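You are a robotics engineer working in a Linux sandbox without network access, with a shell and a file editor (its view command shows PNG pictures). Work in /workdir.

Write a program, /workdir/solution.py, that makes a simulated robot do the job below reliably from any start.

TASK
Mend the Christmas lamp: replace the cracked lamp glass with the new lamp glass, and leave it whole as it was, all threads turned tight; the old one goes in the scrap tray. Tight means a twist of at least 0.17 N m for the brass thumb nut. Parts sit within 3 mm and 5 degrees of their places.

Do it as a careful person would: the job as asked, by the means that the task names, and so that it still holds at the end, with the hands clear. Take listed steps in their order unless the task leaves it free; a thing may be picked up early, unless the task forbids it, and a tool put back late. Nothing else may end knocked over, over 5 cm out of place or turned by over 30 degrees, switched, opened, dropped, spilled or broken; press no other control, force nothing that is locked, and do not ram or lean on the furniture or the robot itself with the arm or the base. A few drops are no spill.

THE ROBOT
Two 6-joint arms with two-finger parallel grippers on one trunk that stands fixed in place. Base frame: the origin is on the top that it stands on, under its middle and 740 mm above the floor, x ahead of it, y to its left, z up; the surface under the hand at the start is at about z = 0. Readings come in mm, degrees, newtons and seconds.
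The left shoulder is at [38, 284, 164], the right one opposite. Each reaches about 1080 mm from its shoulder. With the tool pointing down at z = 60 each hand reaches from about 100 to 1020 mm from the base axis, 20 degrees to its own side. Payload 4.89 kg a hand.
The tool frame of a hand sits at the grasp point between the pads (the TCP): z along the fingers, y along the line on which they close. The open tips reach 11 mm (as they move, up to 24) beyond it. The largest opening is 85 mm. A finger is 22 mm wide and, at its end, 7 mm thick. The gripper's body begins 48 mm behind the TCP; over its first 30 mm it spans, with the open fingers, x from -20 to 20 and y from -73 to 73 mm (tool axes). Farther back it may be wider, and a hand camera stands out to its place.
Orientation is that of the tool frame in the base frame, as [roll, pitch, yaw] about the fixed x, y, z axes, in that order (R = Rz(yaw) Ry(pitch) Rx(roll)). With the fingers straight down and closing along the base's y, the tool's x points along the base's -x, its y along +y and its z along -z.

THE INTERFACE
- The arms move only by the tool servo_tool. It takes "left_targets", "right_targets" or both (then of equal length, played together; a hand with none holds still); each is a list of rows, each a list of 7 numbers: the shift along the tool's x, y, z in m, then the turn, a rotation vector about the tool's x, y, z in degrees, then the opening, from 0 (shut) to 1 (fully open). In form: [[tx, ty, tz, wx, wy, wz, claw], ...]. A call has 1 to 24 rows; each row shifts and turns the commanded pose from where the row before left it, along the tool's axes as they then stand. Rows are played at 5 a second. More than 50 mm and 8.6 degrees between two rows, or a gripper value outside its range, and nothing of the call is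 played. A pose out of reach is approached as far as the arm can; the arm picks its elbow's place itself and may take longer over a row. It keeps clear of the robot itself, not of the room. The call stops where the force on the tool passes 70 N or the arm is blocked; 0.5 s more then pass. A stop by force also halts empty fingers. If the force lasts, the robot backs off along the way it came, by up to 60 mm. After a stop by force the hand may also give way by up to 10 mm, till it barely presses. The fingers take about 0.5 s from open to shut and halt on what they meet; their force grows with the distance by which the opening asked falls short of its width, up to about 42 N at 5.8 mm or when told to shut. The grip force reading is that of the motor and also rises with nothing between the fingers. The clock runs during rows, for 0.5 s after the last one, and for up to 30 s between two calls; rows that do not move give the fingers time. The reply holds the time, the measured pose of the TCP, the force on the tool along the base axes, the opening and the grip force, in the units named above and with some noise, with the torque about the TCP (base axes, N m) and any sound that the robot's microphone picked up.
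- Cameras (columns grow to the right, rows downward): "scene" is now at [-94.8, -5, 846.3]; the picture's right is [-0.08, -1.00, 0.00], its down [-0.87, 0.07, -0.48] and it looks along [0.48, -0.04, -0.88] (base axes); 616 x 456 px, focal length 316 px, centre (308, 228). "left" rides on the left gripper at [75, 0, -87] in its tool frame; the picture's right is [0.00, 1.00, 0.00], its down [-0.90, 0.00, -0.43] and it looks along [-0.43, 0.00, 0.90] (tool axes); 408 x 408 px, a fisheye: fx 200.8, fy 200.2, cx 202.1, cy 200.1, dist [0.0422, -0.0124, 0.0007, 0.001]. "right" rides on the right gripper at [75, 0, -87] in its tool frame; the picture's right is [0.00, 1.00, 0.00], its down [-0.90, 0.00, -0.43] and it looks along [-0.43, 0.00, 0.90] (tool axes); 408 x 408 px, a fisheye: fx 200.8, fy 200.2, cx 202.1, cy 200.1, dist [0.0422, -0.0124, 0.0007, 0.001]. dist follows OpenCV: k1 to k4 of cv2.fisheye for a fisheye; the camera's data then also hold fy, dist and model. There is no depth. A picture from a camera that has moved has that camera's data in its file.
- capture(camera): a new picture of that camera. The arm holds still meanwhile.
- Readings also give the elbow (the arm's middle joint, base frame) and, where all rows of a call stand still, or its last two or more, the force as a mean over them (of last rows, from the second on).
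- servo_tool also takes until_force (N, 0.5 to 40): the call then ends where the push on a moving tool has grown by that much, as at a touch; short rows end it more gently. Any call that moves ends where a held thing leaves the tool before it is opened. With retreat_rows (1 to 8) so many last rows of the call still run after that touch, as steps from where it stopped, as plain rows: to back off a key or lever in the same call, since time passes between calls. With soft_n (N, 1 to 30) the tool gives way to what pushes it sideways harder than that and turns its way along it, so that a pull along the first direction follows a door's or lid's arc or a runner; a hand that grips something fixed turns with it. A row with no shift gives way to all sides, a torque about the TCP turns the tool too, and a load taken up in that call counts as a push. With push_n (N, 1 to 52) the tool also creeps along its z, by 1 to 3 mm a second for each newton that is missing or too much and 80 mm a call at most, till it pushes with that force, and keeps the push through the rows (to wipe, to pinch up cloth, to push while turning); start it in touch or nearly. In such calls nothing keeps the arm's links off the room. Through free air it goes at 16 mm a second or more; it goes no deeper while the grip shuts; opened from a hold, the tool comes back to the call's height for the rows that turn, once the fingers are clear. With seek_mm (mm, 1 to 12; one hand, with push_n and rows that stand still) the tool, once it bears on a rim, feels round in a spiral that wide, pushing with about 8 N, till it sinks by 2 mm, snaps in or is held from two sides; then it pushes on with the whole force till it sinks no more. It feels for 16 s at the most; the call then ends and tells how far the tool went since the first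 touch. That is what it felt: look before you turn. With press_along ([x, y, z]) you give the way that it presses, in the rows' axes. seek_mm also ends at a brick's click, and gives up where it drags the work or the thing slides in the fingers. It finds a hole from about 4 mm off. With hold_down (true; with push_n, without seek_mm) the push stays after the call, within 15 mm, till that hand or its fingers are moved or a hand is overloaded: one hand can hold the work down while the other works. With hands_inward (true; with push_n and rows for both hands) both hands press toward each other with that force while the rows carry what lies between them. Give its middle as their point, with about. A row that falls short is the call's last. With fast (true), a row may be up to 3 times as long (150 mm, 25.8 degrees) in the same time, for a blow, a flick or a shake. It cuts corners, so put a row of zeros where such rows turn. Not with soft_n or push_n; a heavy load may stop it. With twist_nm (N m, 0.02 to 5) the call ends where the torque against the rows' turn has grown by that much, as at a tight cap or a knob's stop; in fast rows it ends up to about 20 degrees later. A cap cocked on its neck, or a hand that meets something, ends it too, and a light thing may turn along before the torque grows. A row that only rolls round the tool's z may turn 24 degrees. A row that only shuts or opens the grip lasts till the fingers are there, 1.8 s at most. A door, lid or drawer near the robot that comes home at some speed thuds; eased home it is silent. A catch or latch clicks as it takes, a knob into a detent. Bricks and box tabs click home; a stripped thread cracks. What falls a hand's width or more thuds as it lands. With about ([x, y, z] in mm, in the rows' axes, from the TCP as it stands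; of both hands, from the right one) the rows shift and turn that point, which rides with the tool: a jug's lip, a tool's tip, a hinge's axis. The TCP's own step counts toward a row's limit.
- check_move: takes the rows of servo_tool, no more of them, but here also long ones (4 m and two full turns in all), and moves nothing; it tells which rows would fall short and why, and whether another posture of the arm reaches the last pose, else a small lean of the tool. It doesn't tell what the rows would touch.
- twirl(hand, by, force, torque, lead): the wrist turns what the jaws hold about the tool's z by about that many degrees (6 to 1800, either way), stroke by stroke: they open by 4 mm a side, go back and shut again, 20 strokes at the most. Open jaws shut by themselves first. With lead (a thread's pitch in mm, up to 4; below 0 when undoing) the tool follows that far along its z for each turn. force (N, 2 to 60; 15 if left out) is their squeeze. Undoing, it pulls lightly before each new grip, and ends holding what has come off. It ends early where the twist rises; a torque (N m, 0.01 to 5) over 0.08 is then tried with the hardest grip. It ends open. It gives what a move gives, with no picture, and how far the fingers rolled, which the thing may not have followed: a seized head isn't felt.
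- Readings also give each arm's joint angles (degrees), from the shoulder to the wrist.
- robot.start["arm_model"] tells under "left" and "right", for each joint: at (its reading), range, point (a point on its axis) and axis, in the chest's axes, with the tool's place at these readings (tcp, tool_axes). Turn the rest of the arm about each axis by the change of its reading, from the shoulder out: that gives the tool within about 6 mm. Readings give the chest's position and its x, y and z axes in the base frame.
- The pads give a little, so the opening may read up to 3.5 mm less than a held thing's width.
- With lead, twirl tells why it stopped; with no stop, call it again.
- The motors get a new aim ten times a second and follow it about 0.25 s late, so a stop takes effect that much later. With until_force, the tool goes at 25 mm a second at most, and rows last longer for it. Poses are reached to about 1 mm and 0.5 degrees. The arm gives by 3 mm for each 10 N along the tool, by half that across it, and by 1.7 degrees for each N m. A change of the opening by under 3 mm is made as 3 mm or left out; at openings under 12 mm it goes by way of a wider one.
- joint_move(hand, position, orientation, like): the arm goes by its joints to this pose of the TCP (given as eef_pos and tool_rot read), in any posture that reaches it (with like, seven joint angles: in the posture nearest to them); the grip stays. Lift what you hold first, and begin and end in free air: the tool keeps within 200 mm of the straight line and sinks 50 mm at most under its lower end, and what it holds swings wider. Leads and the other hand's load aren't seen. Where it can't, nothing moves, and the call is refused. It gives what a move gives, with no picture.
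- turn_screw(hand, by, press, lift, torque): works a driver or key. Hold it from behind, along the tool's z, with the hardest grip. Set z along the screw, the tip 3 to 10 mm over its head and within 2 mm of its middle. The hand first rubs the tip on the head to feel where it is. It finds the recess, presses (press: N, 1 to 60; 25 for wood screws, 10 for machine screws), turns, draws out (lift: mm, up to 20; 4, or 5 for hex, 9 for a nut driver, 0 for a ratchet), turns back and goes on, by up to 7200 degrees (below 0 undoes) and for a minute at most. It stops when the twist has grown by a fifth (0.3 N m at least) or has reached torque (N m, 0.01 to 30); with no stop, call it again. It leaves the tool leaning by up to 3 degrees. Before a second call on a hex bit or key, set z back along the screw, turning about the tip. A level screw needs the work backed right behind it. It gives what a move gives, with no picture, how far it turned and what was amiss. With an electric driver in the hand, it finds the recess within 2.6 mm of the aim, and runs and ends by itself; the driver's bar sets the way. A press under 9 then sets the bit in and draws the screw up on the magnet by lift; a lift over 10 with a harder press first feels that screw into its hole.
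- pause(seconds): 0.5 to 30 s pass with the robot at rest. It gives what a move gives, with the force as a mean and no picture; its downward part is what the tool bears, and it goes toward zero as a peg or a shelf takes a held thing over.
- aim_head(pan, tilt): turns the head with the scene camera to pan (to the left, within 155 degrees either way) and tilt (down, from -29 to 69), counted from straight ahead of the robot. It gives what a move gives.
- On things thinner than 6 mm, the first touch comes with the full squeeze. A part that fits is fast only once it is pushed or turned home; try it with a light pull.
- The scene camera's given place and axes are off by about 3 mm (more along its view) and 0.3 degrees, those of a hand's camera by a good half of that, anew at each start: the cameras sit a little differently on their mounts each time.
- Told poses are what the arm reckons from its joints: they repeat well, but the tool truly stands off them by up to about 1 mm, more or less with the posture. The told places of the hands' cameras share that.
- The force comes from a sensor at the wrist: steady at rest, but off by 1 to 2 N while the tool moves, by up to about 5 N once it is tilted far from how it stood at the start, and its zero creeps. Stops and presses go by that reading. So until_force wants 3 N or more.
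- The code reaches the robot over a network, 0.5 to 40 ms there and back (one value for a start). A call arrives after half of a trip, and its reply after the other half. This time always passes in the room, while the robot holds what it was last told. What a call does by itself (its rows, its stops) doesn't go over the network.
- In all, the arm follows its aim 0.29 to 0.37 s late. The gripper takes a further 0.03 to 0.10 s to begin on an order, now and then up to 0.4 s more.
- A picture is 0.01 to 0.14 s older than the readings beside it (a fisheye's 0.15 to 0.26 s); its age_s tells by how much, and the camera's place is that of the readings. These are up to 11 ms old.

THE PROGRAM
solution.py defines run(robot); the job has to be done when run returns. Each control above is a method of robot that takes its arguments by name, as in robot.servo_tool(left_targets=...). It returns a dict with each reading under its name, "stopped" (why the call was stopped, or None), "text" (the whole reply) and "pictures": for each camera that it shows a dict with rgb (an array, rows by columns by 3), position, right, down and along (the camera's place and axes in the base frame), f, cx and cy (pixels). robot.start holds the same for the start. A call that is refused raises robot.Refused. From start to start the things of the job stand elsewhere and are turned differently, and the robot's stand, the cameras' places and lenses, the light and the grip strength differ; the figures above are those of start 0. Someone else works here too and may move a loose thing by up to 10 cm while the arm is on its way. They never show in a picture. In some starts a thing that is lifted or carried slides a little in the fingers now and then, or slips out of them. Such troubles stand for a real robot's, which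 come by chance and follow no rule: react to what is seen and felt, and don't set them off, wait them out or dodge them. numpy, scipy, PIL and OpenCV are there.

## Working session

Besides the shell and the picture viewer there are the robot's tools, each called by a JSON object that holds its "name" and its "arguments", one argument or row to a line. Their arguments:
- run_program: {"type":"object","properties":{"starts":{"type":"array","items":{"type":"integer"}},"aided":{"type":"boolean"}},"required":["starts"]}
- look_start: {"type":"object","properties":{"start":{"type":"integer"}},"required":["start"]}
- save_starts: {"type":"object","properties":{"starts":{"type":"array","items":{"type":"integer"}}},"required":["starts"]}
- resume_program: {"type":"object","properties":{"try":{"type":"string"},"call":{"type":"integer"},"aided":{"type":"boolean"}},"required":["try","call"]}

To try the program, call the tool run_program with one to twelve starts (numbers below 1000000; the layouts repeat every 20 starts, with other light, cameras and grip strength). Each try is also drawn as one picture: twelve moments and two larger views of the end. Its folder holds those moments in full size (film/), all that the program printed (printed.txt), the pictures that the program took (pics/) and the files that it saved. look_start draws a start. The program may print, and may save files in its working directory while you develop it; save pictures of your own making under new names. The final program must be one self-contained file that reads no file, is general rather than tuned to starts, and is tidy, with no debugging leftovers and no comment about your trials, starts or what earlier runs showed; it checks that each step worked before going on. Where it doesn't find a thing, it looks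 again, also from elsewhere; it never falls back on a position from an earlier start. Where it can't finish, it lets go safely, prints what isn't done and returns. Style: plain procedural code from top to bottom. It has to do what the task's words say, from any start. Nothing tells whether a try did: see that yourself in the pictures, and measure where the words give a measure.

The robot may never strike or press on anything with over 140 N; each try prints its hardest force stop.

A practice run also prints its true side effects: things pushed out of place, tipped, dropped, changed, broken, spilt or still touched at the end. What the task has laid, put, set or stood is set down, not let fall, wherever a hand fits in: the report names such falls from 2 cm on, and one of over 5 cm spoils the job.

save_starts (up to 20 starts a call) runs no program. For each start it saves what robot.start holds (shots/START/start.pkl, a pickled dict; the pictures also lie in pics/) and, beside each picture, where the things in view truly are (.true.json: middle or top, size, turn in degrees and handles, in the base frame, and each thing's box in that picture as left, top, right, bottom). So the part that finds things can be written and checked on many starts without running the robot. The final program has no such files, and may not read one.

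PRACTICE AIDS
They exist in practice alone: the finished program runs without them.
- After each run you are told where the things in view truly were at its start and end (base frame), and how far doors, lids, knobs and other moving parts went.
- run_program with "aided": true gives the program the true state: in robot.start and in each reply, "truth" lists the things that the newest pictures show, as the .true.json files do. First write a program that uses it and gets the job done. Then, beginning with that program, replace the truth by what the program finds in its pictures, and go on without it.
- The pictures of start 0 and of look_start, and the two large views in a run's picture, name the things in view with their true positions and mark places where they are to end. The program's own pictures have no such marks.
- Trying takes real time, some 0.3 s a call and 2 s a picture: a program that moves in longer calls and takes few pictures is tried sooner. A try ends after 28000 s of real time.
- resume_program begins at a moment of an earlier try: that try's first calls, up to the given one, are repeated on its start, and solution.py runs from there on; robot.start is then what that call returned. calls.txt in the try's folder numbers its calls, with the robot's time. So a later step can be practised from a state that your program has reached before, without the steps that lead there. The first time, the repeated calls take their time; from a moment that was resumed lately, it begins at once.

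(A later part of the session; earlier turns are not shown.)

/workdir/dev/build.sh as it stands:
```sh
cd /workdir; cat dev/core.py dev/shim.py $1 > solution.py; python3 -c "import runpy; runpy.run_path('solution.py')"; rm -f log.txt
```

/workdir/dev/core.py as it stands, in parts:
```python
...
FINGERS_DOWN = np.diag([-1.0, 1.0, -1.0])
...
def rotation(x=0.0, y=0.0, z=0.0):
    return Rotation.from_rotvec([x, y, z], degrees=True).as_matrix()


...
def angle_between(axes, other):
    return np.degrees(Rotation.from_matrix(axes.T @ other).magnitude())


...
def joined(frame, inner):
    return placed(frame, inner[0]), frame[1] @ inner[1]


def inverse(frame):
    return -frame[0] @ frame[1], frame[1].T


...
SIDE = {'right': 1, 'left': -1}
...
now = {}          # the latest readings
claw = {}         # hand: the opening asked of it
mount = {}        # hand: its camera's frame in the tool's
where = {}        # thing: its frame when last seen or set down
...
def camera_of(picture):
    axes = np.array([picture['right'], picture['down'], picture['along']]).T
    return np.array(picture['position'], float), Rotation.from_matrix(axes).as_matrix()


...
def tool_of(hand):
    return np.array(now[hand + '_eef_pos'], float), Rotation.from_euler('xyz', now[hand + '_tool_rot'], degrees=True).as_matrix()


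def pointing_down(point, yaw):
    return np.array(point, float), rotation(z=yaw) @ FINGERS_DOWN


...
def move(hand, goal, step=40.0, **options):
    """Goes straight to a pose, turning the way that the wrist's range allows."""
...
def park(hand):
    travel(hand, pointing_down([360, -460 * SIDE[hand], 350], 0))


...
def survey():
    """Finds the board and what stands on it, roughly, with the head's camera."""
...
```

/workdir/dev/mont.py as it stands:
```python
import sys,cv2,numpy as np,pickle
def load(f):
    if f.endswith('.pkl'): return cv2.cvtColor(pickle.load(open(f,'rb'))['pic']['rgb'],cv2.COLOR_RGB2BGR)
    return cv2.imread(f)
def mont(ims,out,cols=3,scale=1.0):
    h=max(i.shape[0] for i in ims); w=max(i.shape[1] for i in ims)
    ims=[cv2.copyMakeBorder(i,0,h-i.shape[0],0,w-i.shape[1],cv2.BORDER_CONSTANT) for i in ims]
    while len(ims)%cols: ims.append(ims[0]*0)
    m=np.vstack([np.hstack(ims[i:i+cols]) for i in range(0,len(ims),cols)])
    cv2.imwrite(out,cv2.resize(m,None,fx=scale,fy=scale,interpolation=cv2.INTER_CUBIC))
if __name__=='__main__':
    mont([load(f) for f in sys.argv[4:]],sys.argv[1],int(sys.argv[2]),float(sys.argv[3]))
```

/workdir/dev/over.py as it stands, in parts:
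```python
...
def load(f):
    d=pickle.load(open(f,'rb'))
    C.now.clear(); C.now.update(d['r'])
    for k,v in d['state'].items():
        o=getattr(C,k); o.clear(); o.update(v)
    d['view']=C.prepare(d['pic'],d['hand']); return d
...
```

```bash
cd /workdir; cat > dev/x_lean.py <<'E'

def run(r):
    global robot
    robot = r
    now.update(r.start)
    for hand in SIDE:
        claw[hand] = 40
        mount[hand] = joined(inverse(tool_of(hand)), camera_of(robot.start['pictures'][hand]))
    survey(); park('left'); del where['new glass']
    for p, yaw, z in (((381, 218), 90, 120), ((316, 130), 120, 130)):
        goal = np.array([*p, z], float), rotation(z=yaw) @ FINGERS_DOWN @ rotation(y=60)
        over = np.array([*p, 220.])
        for way in (pointing_down(over, yaw), (over, goal[1]), goal, (over, goal[1]), pointing_down(over, yaw)):
            s = move('right', way)
            print(s, now['right_eef_pos'], now['right_tool_rot'], now['right_joint angles'], round(angle_between(way[1], tool_of('right')[1]),1), now['right_force'], [l for l in now['text'].split('\n') if not any(l.startswith(k) for k in now)])
E
sh dev/build.sh dev/x_lean.py
```

```text
(no output)
```

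{"name": "run_program", "arguments": {
  "starts": [2],
  "aided": true
}}

```text
start 2: the program ran to its end; ended at 21 s after 11 calls; force stops 0; side effects: none; picture: runs/017_start2/film.png
truly, at the start (base frame, mm): new lamp glass middle [280.0, 180.0, 52.0], turned 112.0 degrees; lamp roof middle [265.0, 30.0, 135.0], turned -90.0 degrees; brass thumb nut middle [265.0, 80.0, 128.0], turned -90.0 degrees; brass thumb nut middle [265.0, -20.0, 128.0], turned -90.0 degrees; cracked lamp glass middle [265.0, 30.0, 74.0], turned -90.0 degrees; scrap tray top [325.0, -190.0, 13.0], turned -90.0 degrees; lamp leaflet middle [560.0, 30.0, 133.0], turned -90.0 degrees; scrap tray middle [325.0, -190.0, 19.0], turned -90.0 degrees
truly, at the end (base frame, mm): new lamp glass middle [280.0, 180.0, 52.0], turned 112.0 degrees; lamp roof middle [265.0, 30.0, 135.0], turned -90.0 degrees; brass thumb nut middle [265.0, 80.0, 128.0], turned -90.0 degrees; brass thumb nut middle [265.0, -20.0, 128.0], turned -90.0 degrees; cracked lamp glass middle [265.0, 30.0, 74.0], turned -90.0 degrees; scrap tray top [325.0, -190.0, 13.0], turned -90.0 degrees; lamp foot middle [265.0, 30.0, 70.0], turned -90.0 degrees; grey project board middle [295.0, 30.0, 5.0], turned -90.0 degrees; lamp leaflet middle [560.0, 30.0, 133.0], turned -90.0 degrees; scrap tray middle [325.0, -190.0, 19.0], turned -90.0 degrees
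None [380.6, 217.8, 219.9] [180.0, -0.1, -90.2] [52.5, 30.5, 0.0, 69.5, 99.9, 90.1, -37.3] 0.2 [0.3, 0.0, 0.9] []
None [380.9, 216.7, 220.7] [179.8, -32.3, -89.7] [58.0, 54.0, 0.0, 27.3, 53.1, 106.4, -28.1] 27.7 [0.2, 0.2, -0.2] []
None [381.2, 217.3, 220.6] [179.7, -32.4, -89.7] [58.0, 54.4, 0.0, 26.7, 52.7, 106.4, -28.1] 27.6 [0.7, 0.9, -0.4] []
None [381.2, 217.4, 220.5] [179.7, -32.4, -89.7] [58.0, 54.4, 0.0, 26.6, 52.7, 106.4, -28.1] 27.6 [0.2, 0.8, -0.2] []
None [380.1, 218.1, 219.2] [-179.6, -0.1, -90.0] [52.7, 30.4, 0.0, 69.8, 100.4, 90.3, -37.4] 0.4 [0.1, 0.5, 0.7] []
None [316.6, 129.6, 220.0] [-179.9, 0.0, -60.0] [52.2, 15.7, 0.0, 90.8, 106.6, 90.0, -67.8] 0.1 [-0.2, 0.3, 0.9] []
None [315.8, 131.4, 220.3] [-179.9, -59.9, -59.9] [68.0, 41.4, 0.0, 58.7, 53.5, 133.0, -32.8] 0.2 [0.3, 1.4, 0.1] []
None [315.8, 129.6, 153.3] [180.0, -59.9, -60.0] [68.0, 43.7, 0.0, 64.7, 61.7, 133.0, -32.7] 0.1 [0.4, 1.3, -0.2] []
None [316.5, 129.8, 220.6] [180.0, -59.7, -59.9] [67.9, 41.1, 0.0, 59.1, 53.7, 133.0, -33.0] 0.3 [0.6, 1.3, 0.0] []
None [316.4, 130.5, 219.9] [179.8, -0.2, -60.3] [52.3, 16.0, 0.0, 90.3, 106.1, 90.1, -67.3] 0.4 [0.0, -0.3, 0.2] []
```

```bash
cd /workdir; cat > dev/x_lean.py <<'E'

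def run(r):
    global robot
    robot = r
    now.update(r.start)
    for hand in SIDE:
        claw[hand] = 40
        mount[hand] = joined(inverse(tool_of(hand)), camera_of(robot.start['pictures'][hand]))
    survey(); park('left'); del where['new glass']
    for p, yaw, z in (((381, 218), 90, 120), ((316, 130), 120, 130), ((316, 130), 120, 60), ((400, -100), 0, 40), ((400, -100), -90, 40), ((200, -100), 180, 40)):
        goal = np.array([*p, z], float), rotation(z=yaw) @ FINGERS_DOWN @ rotation(y=60)
        over = np.array([*p, 220.])
        a = tool_of('right'); rows = []
        for way in (pointing_down(over, yaw), (over, goal[1]), goal):
            s = joined(inverse(a), way); a = way
            rows.append([*map(float, s[0] / 1000), *map(float, Rotation.from_matrix(s[1]).as_rotvec(degrees=True)), 0.5])
        q = robot.check_move(right_targets=rows)
        print({k: v for k, v in q.items() if k != 'truth'})
E
sh dev/build.sh dev/x_lean.py
```

```text
(no output)
```

{"name": "run_program", "arguments": {
  "starts": [2],
  "aided": true
}}

```text
start 2: the program ran to its end; ended at 3 s after 7 calls; force stops 0; side effects: none; picture: runs/018_start2/film.png
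truly, at the start (base frame, mm): new lamp glass middle [280.0, 180.0, 52.0], turned 112.0 degrees; lamp roof middle [265.0, 30.0, 135.0], turned -90.0 degrees; brass thumb nut middle [265.0, 80.0, 128.0], turned -90.0 degrees; brass thumb nut middle [265.0, -20.0, 128.0], turned -90.0 degrees; cracked lamp glass middle [265.0, 30.0, 74.0], turned -90.0 degrees; scrap tray top [325.0, -190.0, 13.0], turned -90.0 degrees; lamp leaflet middle [560.0, 30.0, 133.0], turned -90.0 degrees; scrap tray middle [325.0, -190.0, 19.0], turned -90.0 degrees
truly, at the end (base frame, mm): new lamp glass middle [280.0, 180.0, 52.0], turned 112.0 degrees; lamp roof middle [265.0, 30.0, 135.0], turned -90.0 degrees; brass thumb nut middle [265.0, 80.0, 128.0], turned -90.0 degrees; brass thumb nut middle [265.0, -20.0, 128.0], turned -90.0 degrees; cracked lamp glass middle [265.0, 30.0, 74.0], turned -90.0 degrees; scrap tray top [325.0, -190.0, 13.0], turned -90.0 degrees; lamp leaflet middle [560.0, 30.0, 133.0], turned -90.0 degrees; scrap tray middle [325.0, -190.0, 19.0], turned -90.0 degrees
{'stopped': None, 'text': 'right hand would fall short: row 2, 3 (row 2: the arm would meet the other arm; short by 0.0 mm and 28.0 degrees; no clear posture reaches the last pose from here; it does with the tool turned by [30.0, 0.0, 0.0] degrees about the base axes)', 'right hand would fall short': 'row 2, 3 (row 2: the arm would meet the other arm; short by 0.0 mm and 28.0 degrees; no clear posture reaches the last pose from here; it does with the tool turned by [30.0, 0.0, 0.0] degrees about the base axes)', 'pictures': {}}
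{'stopped': None, 'text': 'right hand would fall short: row 3 (row 3: the arm would meet the other arm; short by 25.0 mm and 0.0 degrees; no clear posture reaches the last pose from here; it does with the tool turned by [-4.0, 6.0, -13.0] degrees about the base axes)', 'right hand would fall short': 'row 3 (row 3: the arm would meet the other arm; short by 25.0 mm and 0.0 degrees; no clear posture reaches the last pose from here; it does with the tool turned by [-4.0, 6.0, -13.0] degrees about the base axes)', 'pictures': {}}
{'stopped': None, 'text': 'right hand would fall short: row 3 (row 3: the arm would meet the other arm; short by 96.0 mm and 0.0 degrees; no clear posture reaches the last pose from here; it does with the tool turned by [-4.0, 6.0, -13.0] degrees about the base axes)', 'right hand would fall short': 'row 3 (row 3: the arm would meet the other arm; short by 96.0 mm and 0.0 degrees; no clear posture reaches the last pose from here; it does with the tool turned by [-4.0, 6.0, -13.0] degrees about the base axes)', 'pictures': {}}
{'stopped': None, 'text': 'every row is in reach', 'every row is in reach': '', 'pictures': {}}
{'stopped': None, 'text': 'every row is in reach', 'every row is in reach': '', 'pictures': {}}
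{'stopped': None, 'text': 'right hand would fall short: row 1, 2, 3 (row 1: joint 6 at its end (1 is at the shoulder); short by 91.0 mm and 36.0 degrees; another posture of the arm reaches the last pose)', 'right hand would fall short': 'row 1, 2, 3 (row 1: joint 6 at its end (1 is at the shoulder); short by 91.0 mm and 36.0 degrees; another posture of the arm reaches the last pose)', 'pictures': {}}
```

View /workdir/runs/016_start1/film.png

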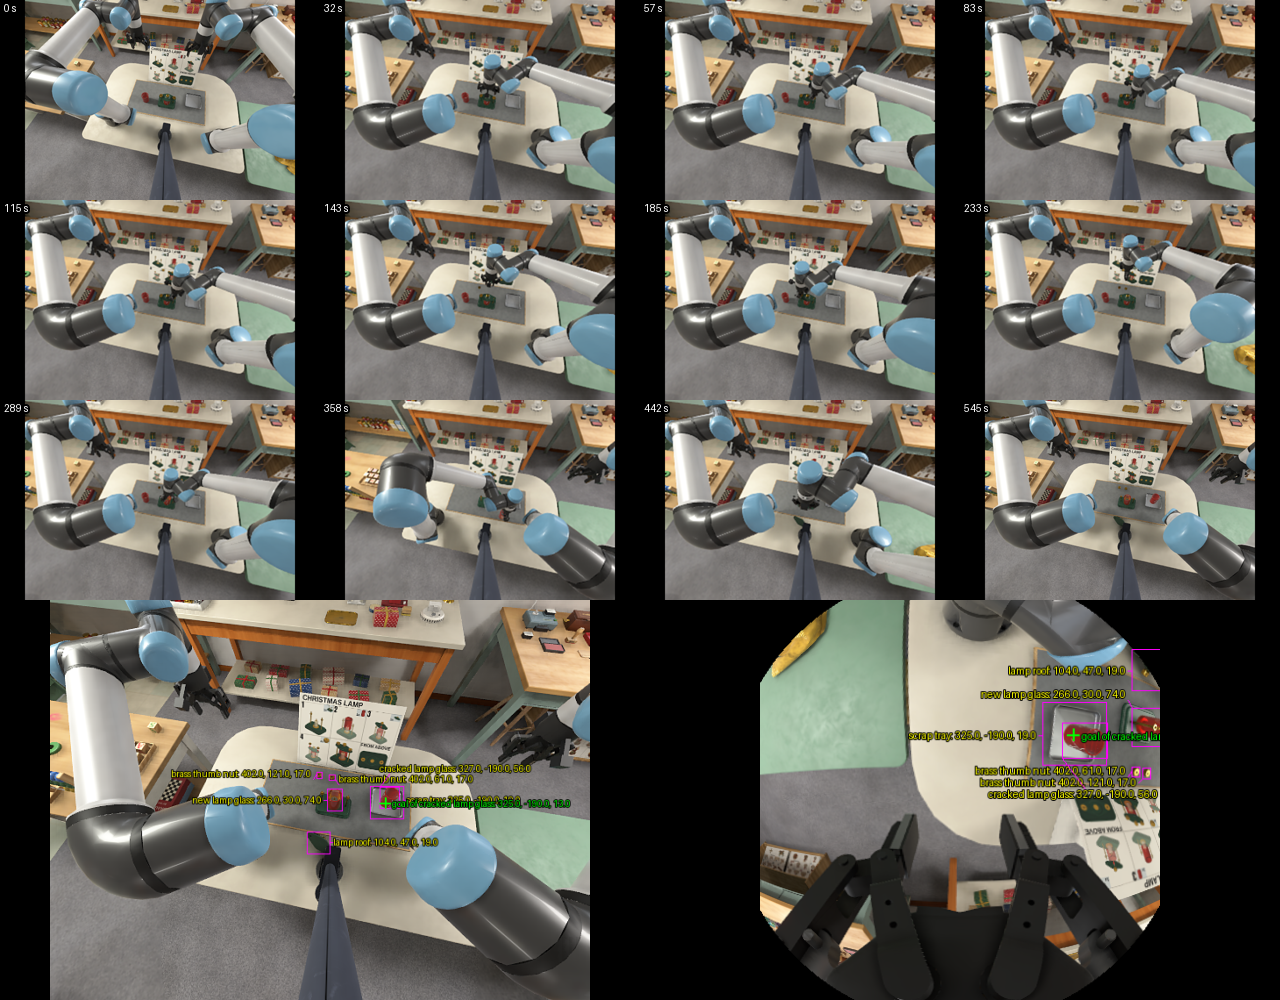

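```bash
cd /workdir; for s in 1 3 5; do echo == $s; grep -n -A22 "INJECT roof" runs/016_start$s/log.txt | cut -c1-200 | head -30; done
```

```text
== 1
188:  402    INJECT roof [-11.7 -22.8 188.6]
189-  406    > take right roof
190-  412      pic 045 right
191-  412      spot roof True [278.6  81.8  61.4] yaw 177.8 tilt 126.0 q(19) err [174.   19.   30.9] yaw -66.2 ttilt 125
192-  414      pic 046 right
193-  414      spot roof False [278.6  81.8  61.4] yaw 177.8 tilt 126.0 q(16) err [174.   19.   30.9] yaw -66.2 ttilt 125
194-  417      pic 047 right
195-  417      spot roof True [280.8 -21.5  61.4] yaw -176.0 tilt 126.0 q(19) err [175.7 -52.8  30.9] yaw -60.0 ttilt 125
196-  420      pic 048 right
197-  420      spot roof False [280.8 -21.5  61.4] yaw -176.0 tilt 126.0 q(16) err [175.7 -52.8  30.9] yaw -60.0 ttilt 125
198-  424      pic 049 right
199-  424      spot roof False [190.4  29.7   9. ] yaw -89.7 tilt 0.0 q(15) err [ 86.4 -17.3   9.5] yaw 26.3 ttilt 125
200-  431      pic 050 right
201-  431      spot roof True [219.3  31.   50.2] yaw -41.3 tilt 101.7 q(11) err [134.4 -16.3  27.2] yaw 74.7 ttilt 125
202-  436      pic 051 right
203-  436      spot roof False [219.3  31.   50.2] yaw -41.3 tilt 101.7 q(20) err [134.4 -16.3  27.2] yaw 74.7 ttilt 125
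204-  442      pic 052 right
205-  442      spot roof False [190.4  29.7   9. ] yaw -89.7 tilt 0.0 q(11) err [ 86.4 -17.3   9.5] yaw 26.3 ttilt 125
206-  450      pic 053 right
207-  450      spot roof False [190.4  29.7   9. ] yaw -89.7 tilt 0.0 q[0.08, 0.07, 0.07, 0.33, 0.47, 0.45, 0.47] err [ 86.4 -17.3   9.5] yaw 26.3 ttilt 125
208-  457      pic 054 right
209-  457      spot roof True [100.3 371.7  30.4] yaw -141.9 tilt 126.0 q(43) err [-13.4 337.1  -0.1] yaw -25.9 ttilt 125
210-  464      pic 055 right
== 3
159:  375    INJECT roof [-37.5  -6.9 187.9]
160-  379    > take right roof
161-  385      pic 038 right
162-  385      spot roof False [240.4 -18.7   9. ] yaw -90.1 tilt 0.0 q[0.1, 0.12, 0.1, 0.29, 0.35, 0.35, 0.37] err [35.4 12.3  2.5] yaw 6.9 ttilt 115
163-  386      pic 039 right
164-  386      spot roof False [240.4 -18.7   9. ] yaw -90.1 tilt 0.0 q[0.12, 0.13, 0.09, 0.27, 0.36, 0.37, 0.35] err [35.4 12.3  2.5] yaw 6.9 ttilt 115
165-  391      pic 040 right
166-  391      spot roof False [240.4 -18.7   9. ] yaw -90.1 tilt 0.0 q(15) err [35.4 12.3  2.5] yaw 6.9 ttilt 115
167-  398      pic 041 right
168-  398      spot roof False [240.4 -18.7   9. ] yaw -90.1 tilt 0.0 q[0.08, 0.13, 0.19] err [35.4 12.3  2.5] yaw 6.9 ttilt 115
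169-  408      pic 042 right
170-  408      spot roof False [240.4 -18.7   9. ] yaw -90.1 tilt 0.0 q(11) err [35.4 12.3  2.5] yaw 6.9 ttilt 115
171-  416      pic 043 right
172-  416      spot roof False [240.4 -18.7   9. ] yaw -90.1 tilt 0.0 q[0.17, 0.24, 0.21, 0.38, 0.41, 0.51, 0.48] err [35.4 12.3  2.5] yaw 6.9 ttilt 115
173-  422      pic 044 right
174-  422      spot roof False [240.4 -18.7   9. ] yaw -90.1 tilt 0.0 q[0.24, 0.14, 0.14, 0.3, 0.52, 0.49, 0.47] err [35.4 12.3  2.5] yaw 6.9 ttilt 115
175-  433      pic 045 right
176-  433      spot roof False [240.4 -18.7   9. ] yaw -90.1 tilt 0.0 q[0.23, 0.23, 0.25, 0.36, 0.43, 0.44, 0.43] err [35.4 12.3  2.5] yaw 6.9 ttilt 115
177-  440      pic 046 right
178-  440      spot roof False [240.4 -18.7   9. ] yaw -90.1 tilt 0.0 q[0.14, 0.17, 0.15] err [35.4 12.3  2.5] yaw 6.9 ttilt 115
179-  446      pic 047 right
180-  446      spot roof True [ 322.8 -111.1  120.2] yaw 118.7 tilt 27.6 q(19) err [113.4 -72.2 111.5] yaw 35.7 ttilt 115
181-  454      pic 048 right
== 5
236:  495    INJECT roof [-36.1 -10.6 187.8]
237-  498    > take right roof
238-  504      pic 059 right
239-  504      spot roof False [241.4 -20.6   9. ] yaw 90.1 tilt 0.0 q(15) err [51.4  5.4  3.5] yaw -0.9 ttilt 112
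240-  506      pic 060 right
241-  506      spot roof False [241.4 -20.6   9. ] yaw 90.1 tilt 0.0 q(11) err [51.4  5.4  3.5] yaw -0.9 ttilt 112
242-  510      pic 061 right
243-  510      spot roof True [269.8 -21.5  49.1] yaw -39.9 tilt 101.3 q(11) err [98.9  4.3 20.3] yaw 49.1 ttilt 112
244-  515      pic 062 right
245-  515      spot roof False [269.8 -21.5  49.1] yaw -39.9 tilt 101.3 q(20) err [98.9  4.3 20.3] yaw 49.1 ttilt 112
246-  519      pic 063 right
247-  519      spot roof False [241.4 -20.6   9. ] yaw 90.1 tilt 0.0 q(15) err [51.4  5.4  3.5] yaw -0.9 ttilt 112
248-  529      pic 064 right
249-  529      spot roof False [241.4 -20.6   9. ] yaw 90.1 tilt 0.0 q[0.14, 0.12, 0.12, 0.35, 0.45, 0.5, 0.51] err [51.4  5.4  3.5] yaw -0.9 ttilt 112
250-  536      pic 065 right
251-  536      spot roof False [241.4 -20.6   9. ] yaw 90.1 tilt 0.0 q[0.16, 0.16, 0.17, 0.33, 0.31, 0.4, 0.41] err [51.4  5.4  3.5] yaw -0.9 ttilt 112
252-  543      pic 066 right
253-  543      spot roof False [241.4 -20.6   9. ] yaw 90.1 tilt 0.0 q[0.08, 0.11, 0.12, 0.35, 0.53, 0.48, 0.46] err [51.4  5.4  3.5] yaw -0.9 ttilt 112
254-  553      pic 067 right
255-  553      spot roof False [241.4 -20.6   9. ] yaw 90.1 tilt 0.0 q[0.11, 0.07, 0.11, 0.39, 0.51, 0.49, 0.48] err [51.4  5.4  3.5] yaw -0.9 ttilt 112
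256-  560      pic 068 right
257-  560      spot roof False [241.4 -20.6   9. ] yaw 90.1 tilt 0.0 q[0.16, 0.16, 0.15, 0.37, 0.35, 0.41, 0.42] err [51.4  5.4  3.5] yaw -0.9 ttilt 112
258-  567      pic 069 right
```

```bash
cd /workdir; python3 dev/mont.py /tmp/a.png 3 1.2 runs/016_start1/045*.pkl runs/016_start1/049*.pkl runs/016_start1/050*.pkl runs/016_start3/038*.pkl runs/016_start3/040*.pkl runs/016_start3/041*.pkl runs/016_start5/059*.pkl runs/016_start5/061*.pkl runs/016_start5/063*.pkl
```

```text
(no output)
```

View /tmp/a.png

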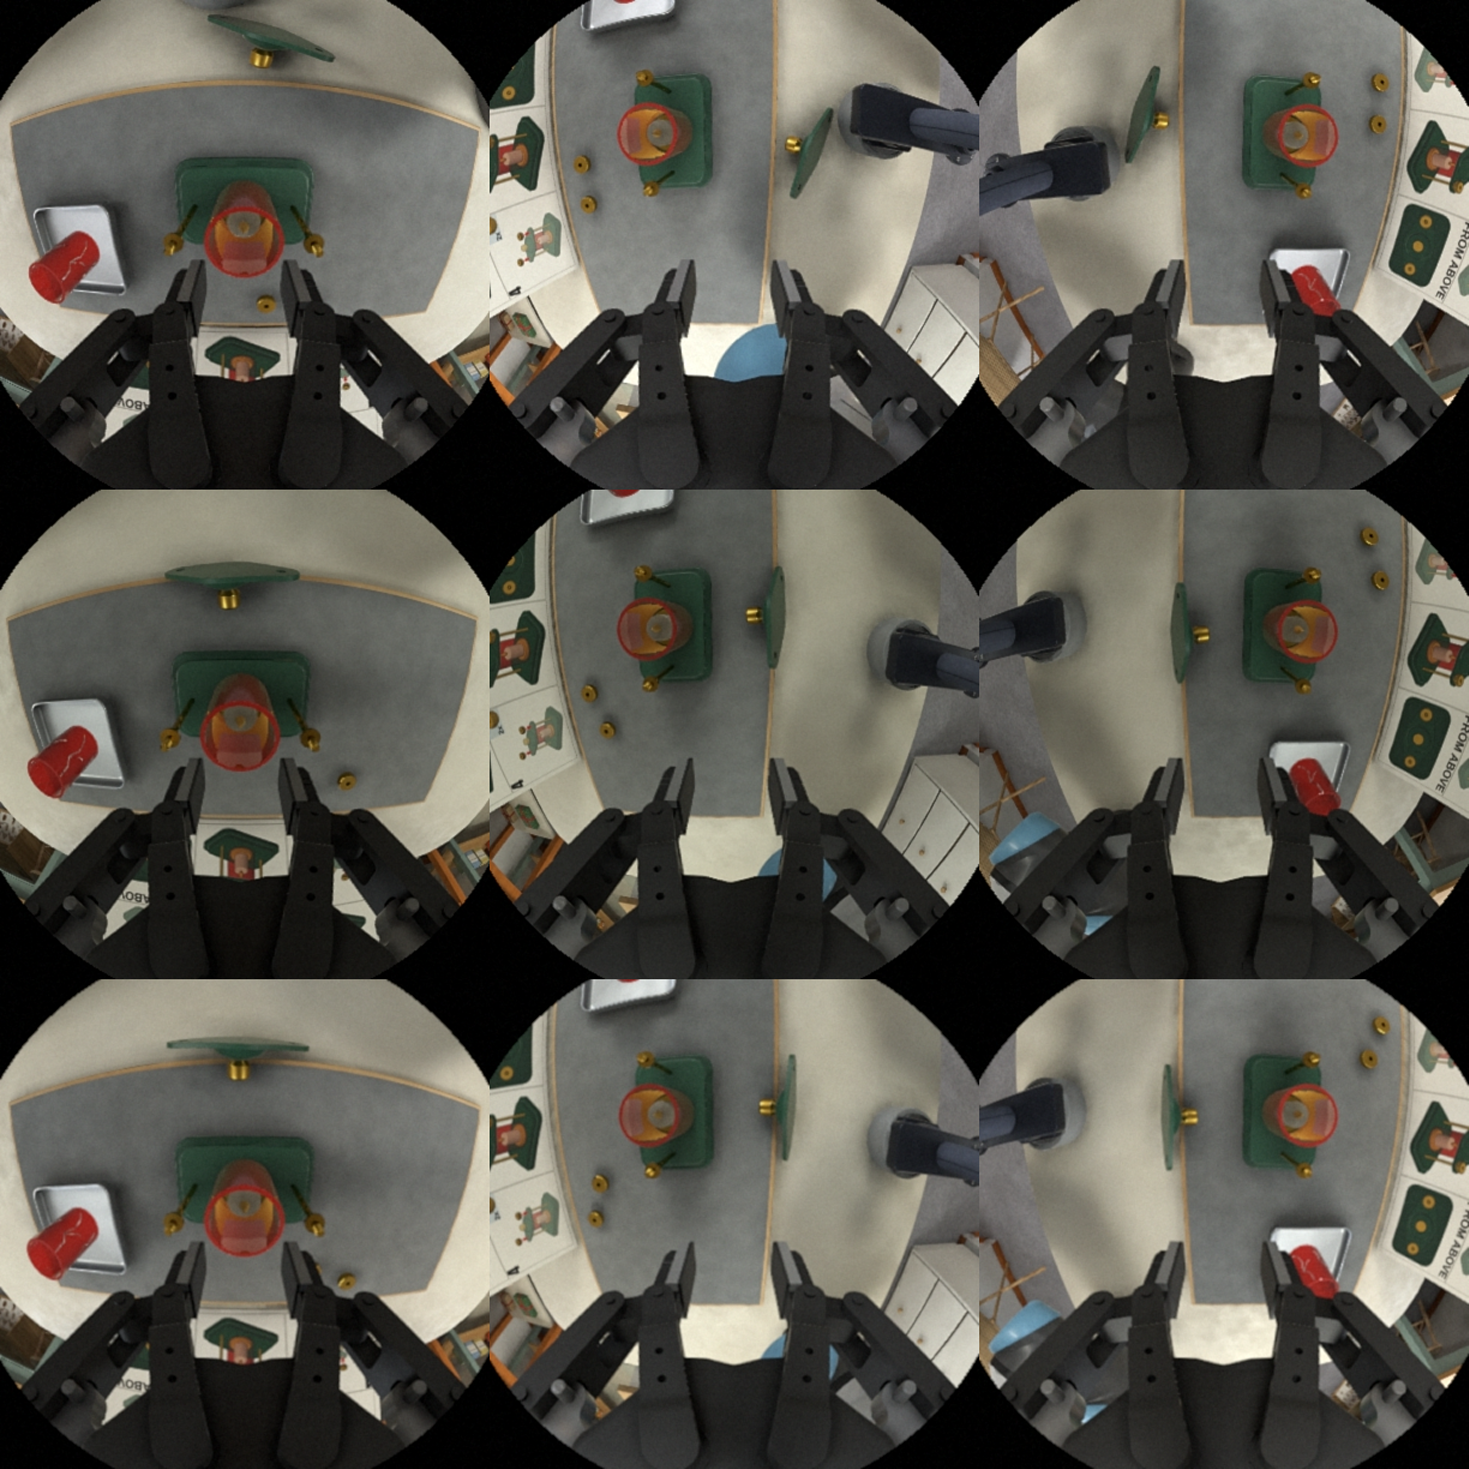

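```bash
cd /workdir; cat dev/t9.py | head -60; cat > dev/t14.py <<'E'
import sys; sys.path.insert(0,'dev')
from over import *
ims=[]
for f in ['016_start1/045','016_start1/049','016_start1/050','016_start3/038','016_start3/040','016_start3/041','016_start5/059','016_start5/061','016_start5/063']:
    d=load(glob.glob('runs/'+f+'*.pkl')[0]); v=d['view']
    t=[t for t in d['truth'] if t['name']=='lamp roof'][0]; print(t)
    im=np.dstack([v['red'],v['green'],v['brass']])*255*np.maximum(v['clear'],.3)[...,None]
    ims.append(im[...,::-1].astype(np.uint8))
cv2.imwrite('/tmp/a.png',np.vstack([np.hstack(ims[i:i+3]) for i in (0,3,6)]))
E
python3 dev/t14.py | cut -c1-300
```

```text
import sys,time; sys.path.insert(0,'dev')
from over import *
N={'first nut':'brass thumb nut','second nut':'brass thumb nut','roof':'lamp roof','cracked glass':'cracked lamp glass'}
cases=[(0,78,79,'roof'),(0,93,94,'cracked glass'),(1,88,89,'roof'),(1,98,99,'cracked glass'),(3,38,39,'second nut'),(3,38,40,'second nut'),(3,46,48,'second nut'),(3,54,56,'second nut'),(4,120,121,'cracked glass'),(5,57,58,'roof'),(5,63,64,'cracked glass'),(4,115,114,'roof')]
for s in range(6):
  for f in sorted(glob.glob('runs/015_start%d/*drops*.pkl'%s)):
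    d=pickle.load(open(f,'rb')); n=int(f.split('/')[-1][:3])
    if abs(d['r']['right_eef_pos'][2]-72)<3 and any(t.get('tilt')==180 and np.hypot(*(np.array(t['centre'][:2])-d['r']['right_eef_pos'][:2]))<5 for t in d['truth']): cases.append((s,n-2,n,'first nut' if 'second nut' in d['state']['fitted'] else 'second nut'))
ims=[]
for s,a,b,name in cases:
    B=load(glob.glob('runs/015_start%d/%03d*'%(s,b))[0]); A=load(glob.glob('runs/015_start%d/%03d*'%(s,a))[0])
    cam=A['view']['frame'][0]
    t=min([t for t in A['truth'] if t['name']==N[name] and 'centre' in t],key=lambda t:np.hypot(*(np.array(t['centre'][:2])-cam[:2])))
    for o in list(C.where):
        if o in N and o!=name and o not in C.fitted: del C.where[o]
    C.where[name]=np.array([cam[0]-20,cam[1]+15,9.]),np.eye(3)
    t0=time.time(); ok=C.spot(A['view'],name,130); t1=time.time(); f1=C.where[name]
    fr,q=C.identify([A['view'],B['view']],name,f1); t2=time.time()
    mid=lambda f:C.placed(f,[0,0,t['size'][2]/2])
    print(s,a,b,name,'true tilt',t['tilt'],'| spot',ok,mid(f1)-t['centre'],'%.0f'%C.tilt_of(f1[1]),'| id q %.2f'%q,mid(fr)-t['centre'],'%.0f'%C.tilt_of(fr[1]),'t %.1f %.1f'%(t1-t0,t2-t1))
    ims.append(crop(B,t['centre'],40 if 'nut' in name else 100,5 if 'nut' in name else 2,[(C.shape_of(name),fr,(0,255,255))],'%d %d q%.2f'%(s,b,q)))
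mont(ims[:16],'pics/a.png',4)
{'name': 'lamp roof', 'centre': [104.0, 47.0, 19.0], 'size': [132.0, 65.0, 39.0], 'yaw': 64.0, 'tilt': 125, 'foot_top_z': [-36.0, 73.0]}
{'name': 'lamp roof', 'centre': [104.0, 47.0, 19.0], 'size': [132.0, 65.0, 39.0], 'yaw': 64.0, 'tilt': 125, 'foot_top_z': [-36.0, 73.0]}
{'name': 'lamp roof', 'centre': [104.0, 47.0, 19.0], 'size': [132.0, 65.0, 39.0], 'yaw': 64.0, 'tilt': 125, 'foot_top_z': [-36.0, 73.0]}
{'name': 'lamp roof', 'centre': [205.0, -31.0, 26.0], 'size': [132.0, 65.0, 39.0], 'yaw': 83.0, 'tilt': 115, 'foot_top_z': [-33.0, 85.0]}
{'name': 'lamp roof', 'centre': [205.0, -31.0, 26.0], 'size': [132.0, 65.0, 39.0], 'yaw': 83.0, 'tilt': 115, 'foot_top_z': [-33.0, 85.0]}
{'name': 'lamp roof', 'centre': [205.0, -31.0, 26.0], 'size': [132.0, 65.0, 39.0], 'yaw': 83.0, 'tilt': 115, 'foot_top_z': [-33.0, 85.0]}
{'name': 'lamp roof', 'centre': [190.0, -26.0, 25.0], 'size': [132.0, 65.0, 39.0], 'yaw': 91.0, 'tilt': 112, 'foot_top_z': [-22.0, 72.0]}
{'name': 'lamp roof', 'centre': [190.0, -26.0, 25.0], 'size': [132.0, 65.0, 39.0], 'yaw': 91.0, 'tilt': 112, 'foot_top_z': [-22.0, 72.0]}
{'name': 'lamp roof', 'centre': [190.0, -26.0, 25.0], 'size': [132.0, 65.0, 39.0], 'yaw': 91.0, 'tilt': 112, 'foot_top_z': [-22.0, 72.0]}
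```

View /tmp/a.png

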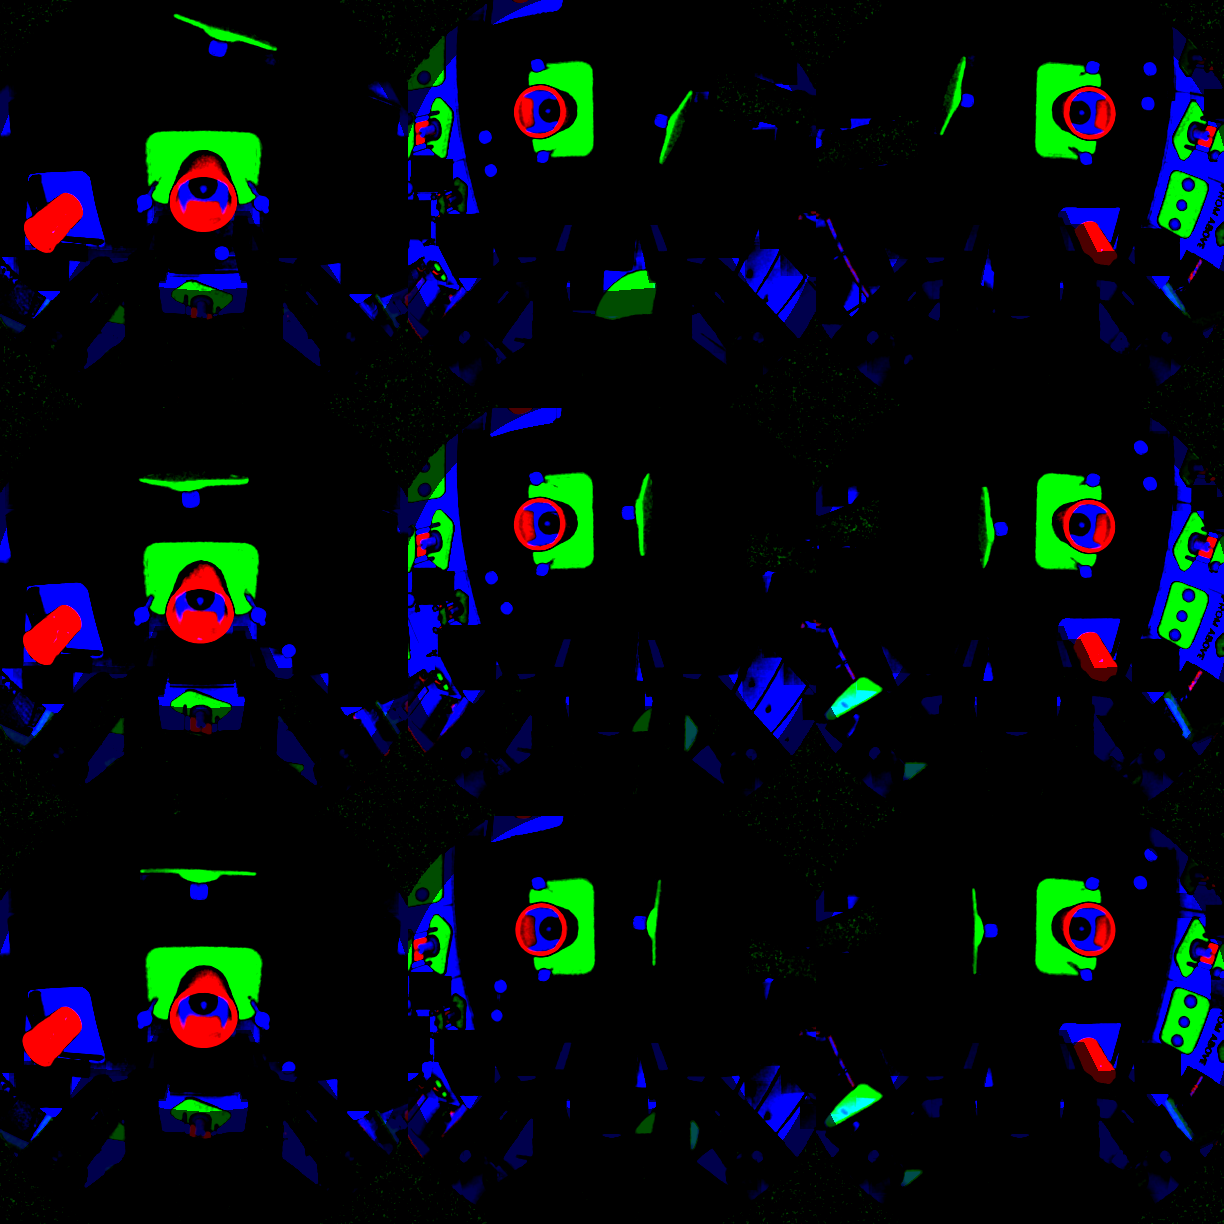

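```bash
cd /workdir; cat > dev/t14.py <<'E'
import sys; sys.path.insert(0,'dev')
from over import *
for f,(x,y0,y1) in [('016_start1/045',(228,14,50)),('016_start3/038',(190,56,90)),('016_start5/059',(190,46,76))]:
    d=load(glob.glob('runs/'+f+'*.pkl')[0]); v=d['view']
    L,a,b=v['layers']; light=L/0.7; rg=a/1.2; gb=b/1.2
    g=light-(rg-gb)/3; r=g+rg; bb=g-gb
    for y in range(y0,y1,2): print(y,d['pic']['rgb'][y,x],'%.2f %.2f %.2f'%(r[y,x],g[y,x],bb[y,x]),'warm %.2f yellow %.2f'%(rg[y,x]/(r+g+.15)[y,x],gb[y,x]/(g+bb+.15)[y,x]))
    print()
E
python3 dev/t14.py
```

```text
14 [127 123 110] 1.18 1.14 1.04 warm 0.02 yellow 0.04
16 [124 120 108] 1.15 1.10 1.01 warm 0.02 yellow 0.04
18 [117 113 101] 1.10 1.05 0.96 warm 0.02 yellow 0.04
20 [118 114 102] 1.08 1.04 0.95 warm 0.02 yellow 0.04
22 [86 85 72] 0.83 0.82 0.71 warm 0.01 yellow 0.06
24 [72 77 63] 0.69 0.72 0.61 warm -0.03 yellow 0.08
26 [73 79 65] 0.69 0.74 0.62 warm -0.03 yellow 0.07
28 [75 83 70] 0.69 0.75 0.65 warm -0.04 yellow 0.07
30 [73 83 67] 0.68 0.76 0.63 warm -0.05 yellow 0.08
32 [56 75 60] 0.53 0.69 0.57 warm -0.12 yellow 0.09
34 [43 70 55] 0.41 0.65 0.52 warm -0.20 yellow 0.09
36 [40 65 52] 0.36 0.59 0.47 warm -0.20 yellow 0.09
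38 [30 50 36] 0.28 0.46 0.34 warm -0.21 yellow 0.13
40 [34 48 36] 0.33 0.45 0.35 warm -0.13 yellow 0.11
42 [35 35 27] 0.35 0.35 0.28 warm -0.01 yellow 0.10
44 [35 31 21] 0.34 0.30 0.21 warm 0.04 yellow 0.14
46 [42 36 25] 0.39 0.34 0.24 warm 0.07 yellow 0.14
48 [39 33 25] 0.39 0.33 0.25 warm 0.07 yellow 0.12

56 [124 121 104] 1.37 1.31 1.20 warm 0.02 yellow 0.04
58 [119 116  99] 1.30 1.25 1.14 warm 0.02 yellow 0.04
60 [86 87 72] 0.97 0.97 0.86 warm 0.00 yellow 0.05
62 [68 74 59] 0.76 0.81 0.69 warm -0.03 yellow 0.07
64 [68 75 58] 0.76 0.82 0.69 warm -0.03 yellow 0.08
66 [70 77 61] 0.77 0.83 0.71 warm -0.03 yellow 0.08
68 [71 76 61] 0.77 0.82 0.70 warm -0.03 yellow 0.07
70 [65 74 60] 0.73 0.81 0.70 warm -0.05 yellow 0.07
72 [62 74 59] 0.66 0.78 0.66 warm -0.07 yellow 0.07
74 [40 61 46] 0.45 0.66 0.54 warm -0.17 yellow 0.09
76 [39 62 46] 0.43 0.67 0.54 warm -0.19 yellow 0.10
78 [29 54 37] 0.34 0.59 0.45 warm -0.23 yellow 0.12
80 [30 50 36] 0.33 0.54 0.42 warm -0.21 yellow 0.11
82 [40 52 37] 0.43 0.55 0.42 warm -0.10 yellow 0.12
84 [36 35 15] 0.42 0.40 0.19 warm 0.01 yellow 0.28
86 [35 28  2] 0.38 0.31 0.02 warm 0.09 yellow 0.59
88 [43 33  0] 0.55 0.41 0.04 warm 0.12 yellow 0.61

46 [141 138 121] 1.32 1.28 1.17 warm 0.01 yellow 0.04
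48 [114 114  96] 1.08 1.08 0.95 warm 0.00 yellow 0.06
50 [102 106  88] 0.97 1.00 0.87 warm -0.01 yellow 0.06
52 [ 97 105  89] 0.89 0.96 0.84 warm -0.04 yellow 0.06
54 [58 78 62] 0.57 0.74 0.62 warm -0.12 yellow 0.08
56 [54 80 64] 0.50 0.74 0.62 warm -0.17 yellow 0.08
58 [42 69 56] 0.41 0.65 0.55 warm -0.20 yellow 0.08
60 [39 66 51] 0.36 0.61 0.49 warm -0.22 yellow 0.09
62 [36 61 47] 0.35 0.58 0.46 warm -0.21 yellow 0.10
64 [47 61 49] 0.45 0.57 0.47 warm -0.11 yellow 0.09
66 [66 62 45] 0.62 0.58 0.44 warm 0.03 yellow 0.12
68 [75 60 38] 0.71 0.57 0.37 warm 0.09 yellow 0.18
70 [80 66 36] 0.75 0.61 0.34 warm 0.09 yellow 0.24
72 [80 64 30] 0.77 0.61 0.31 warm 0.10 yellow 0.28
74 [84 67 31] 0.80 0.64 0.32 warm 0.10 yellow 0.29
```

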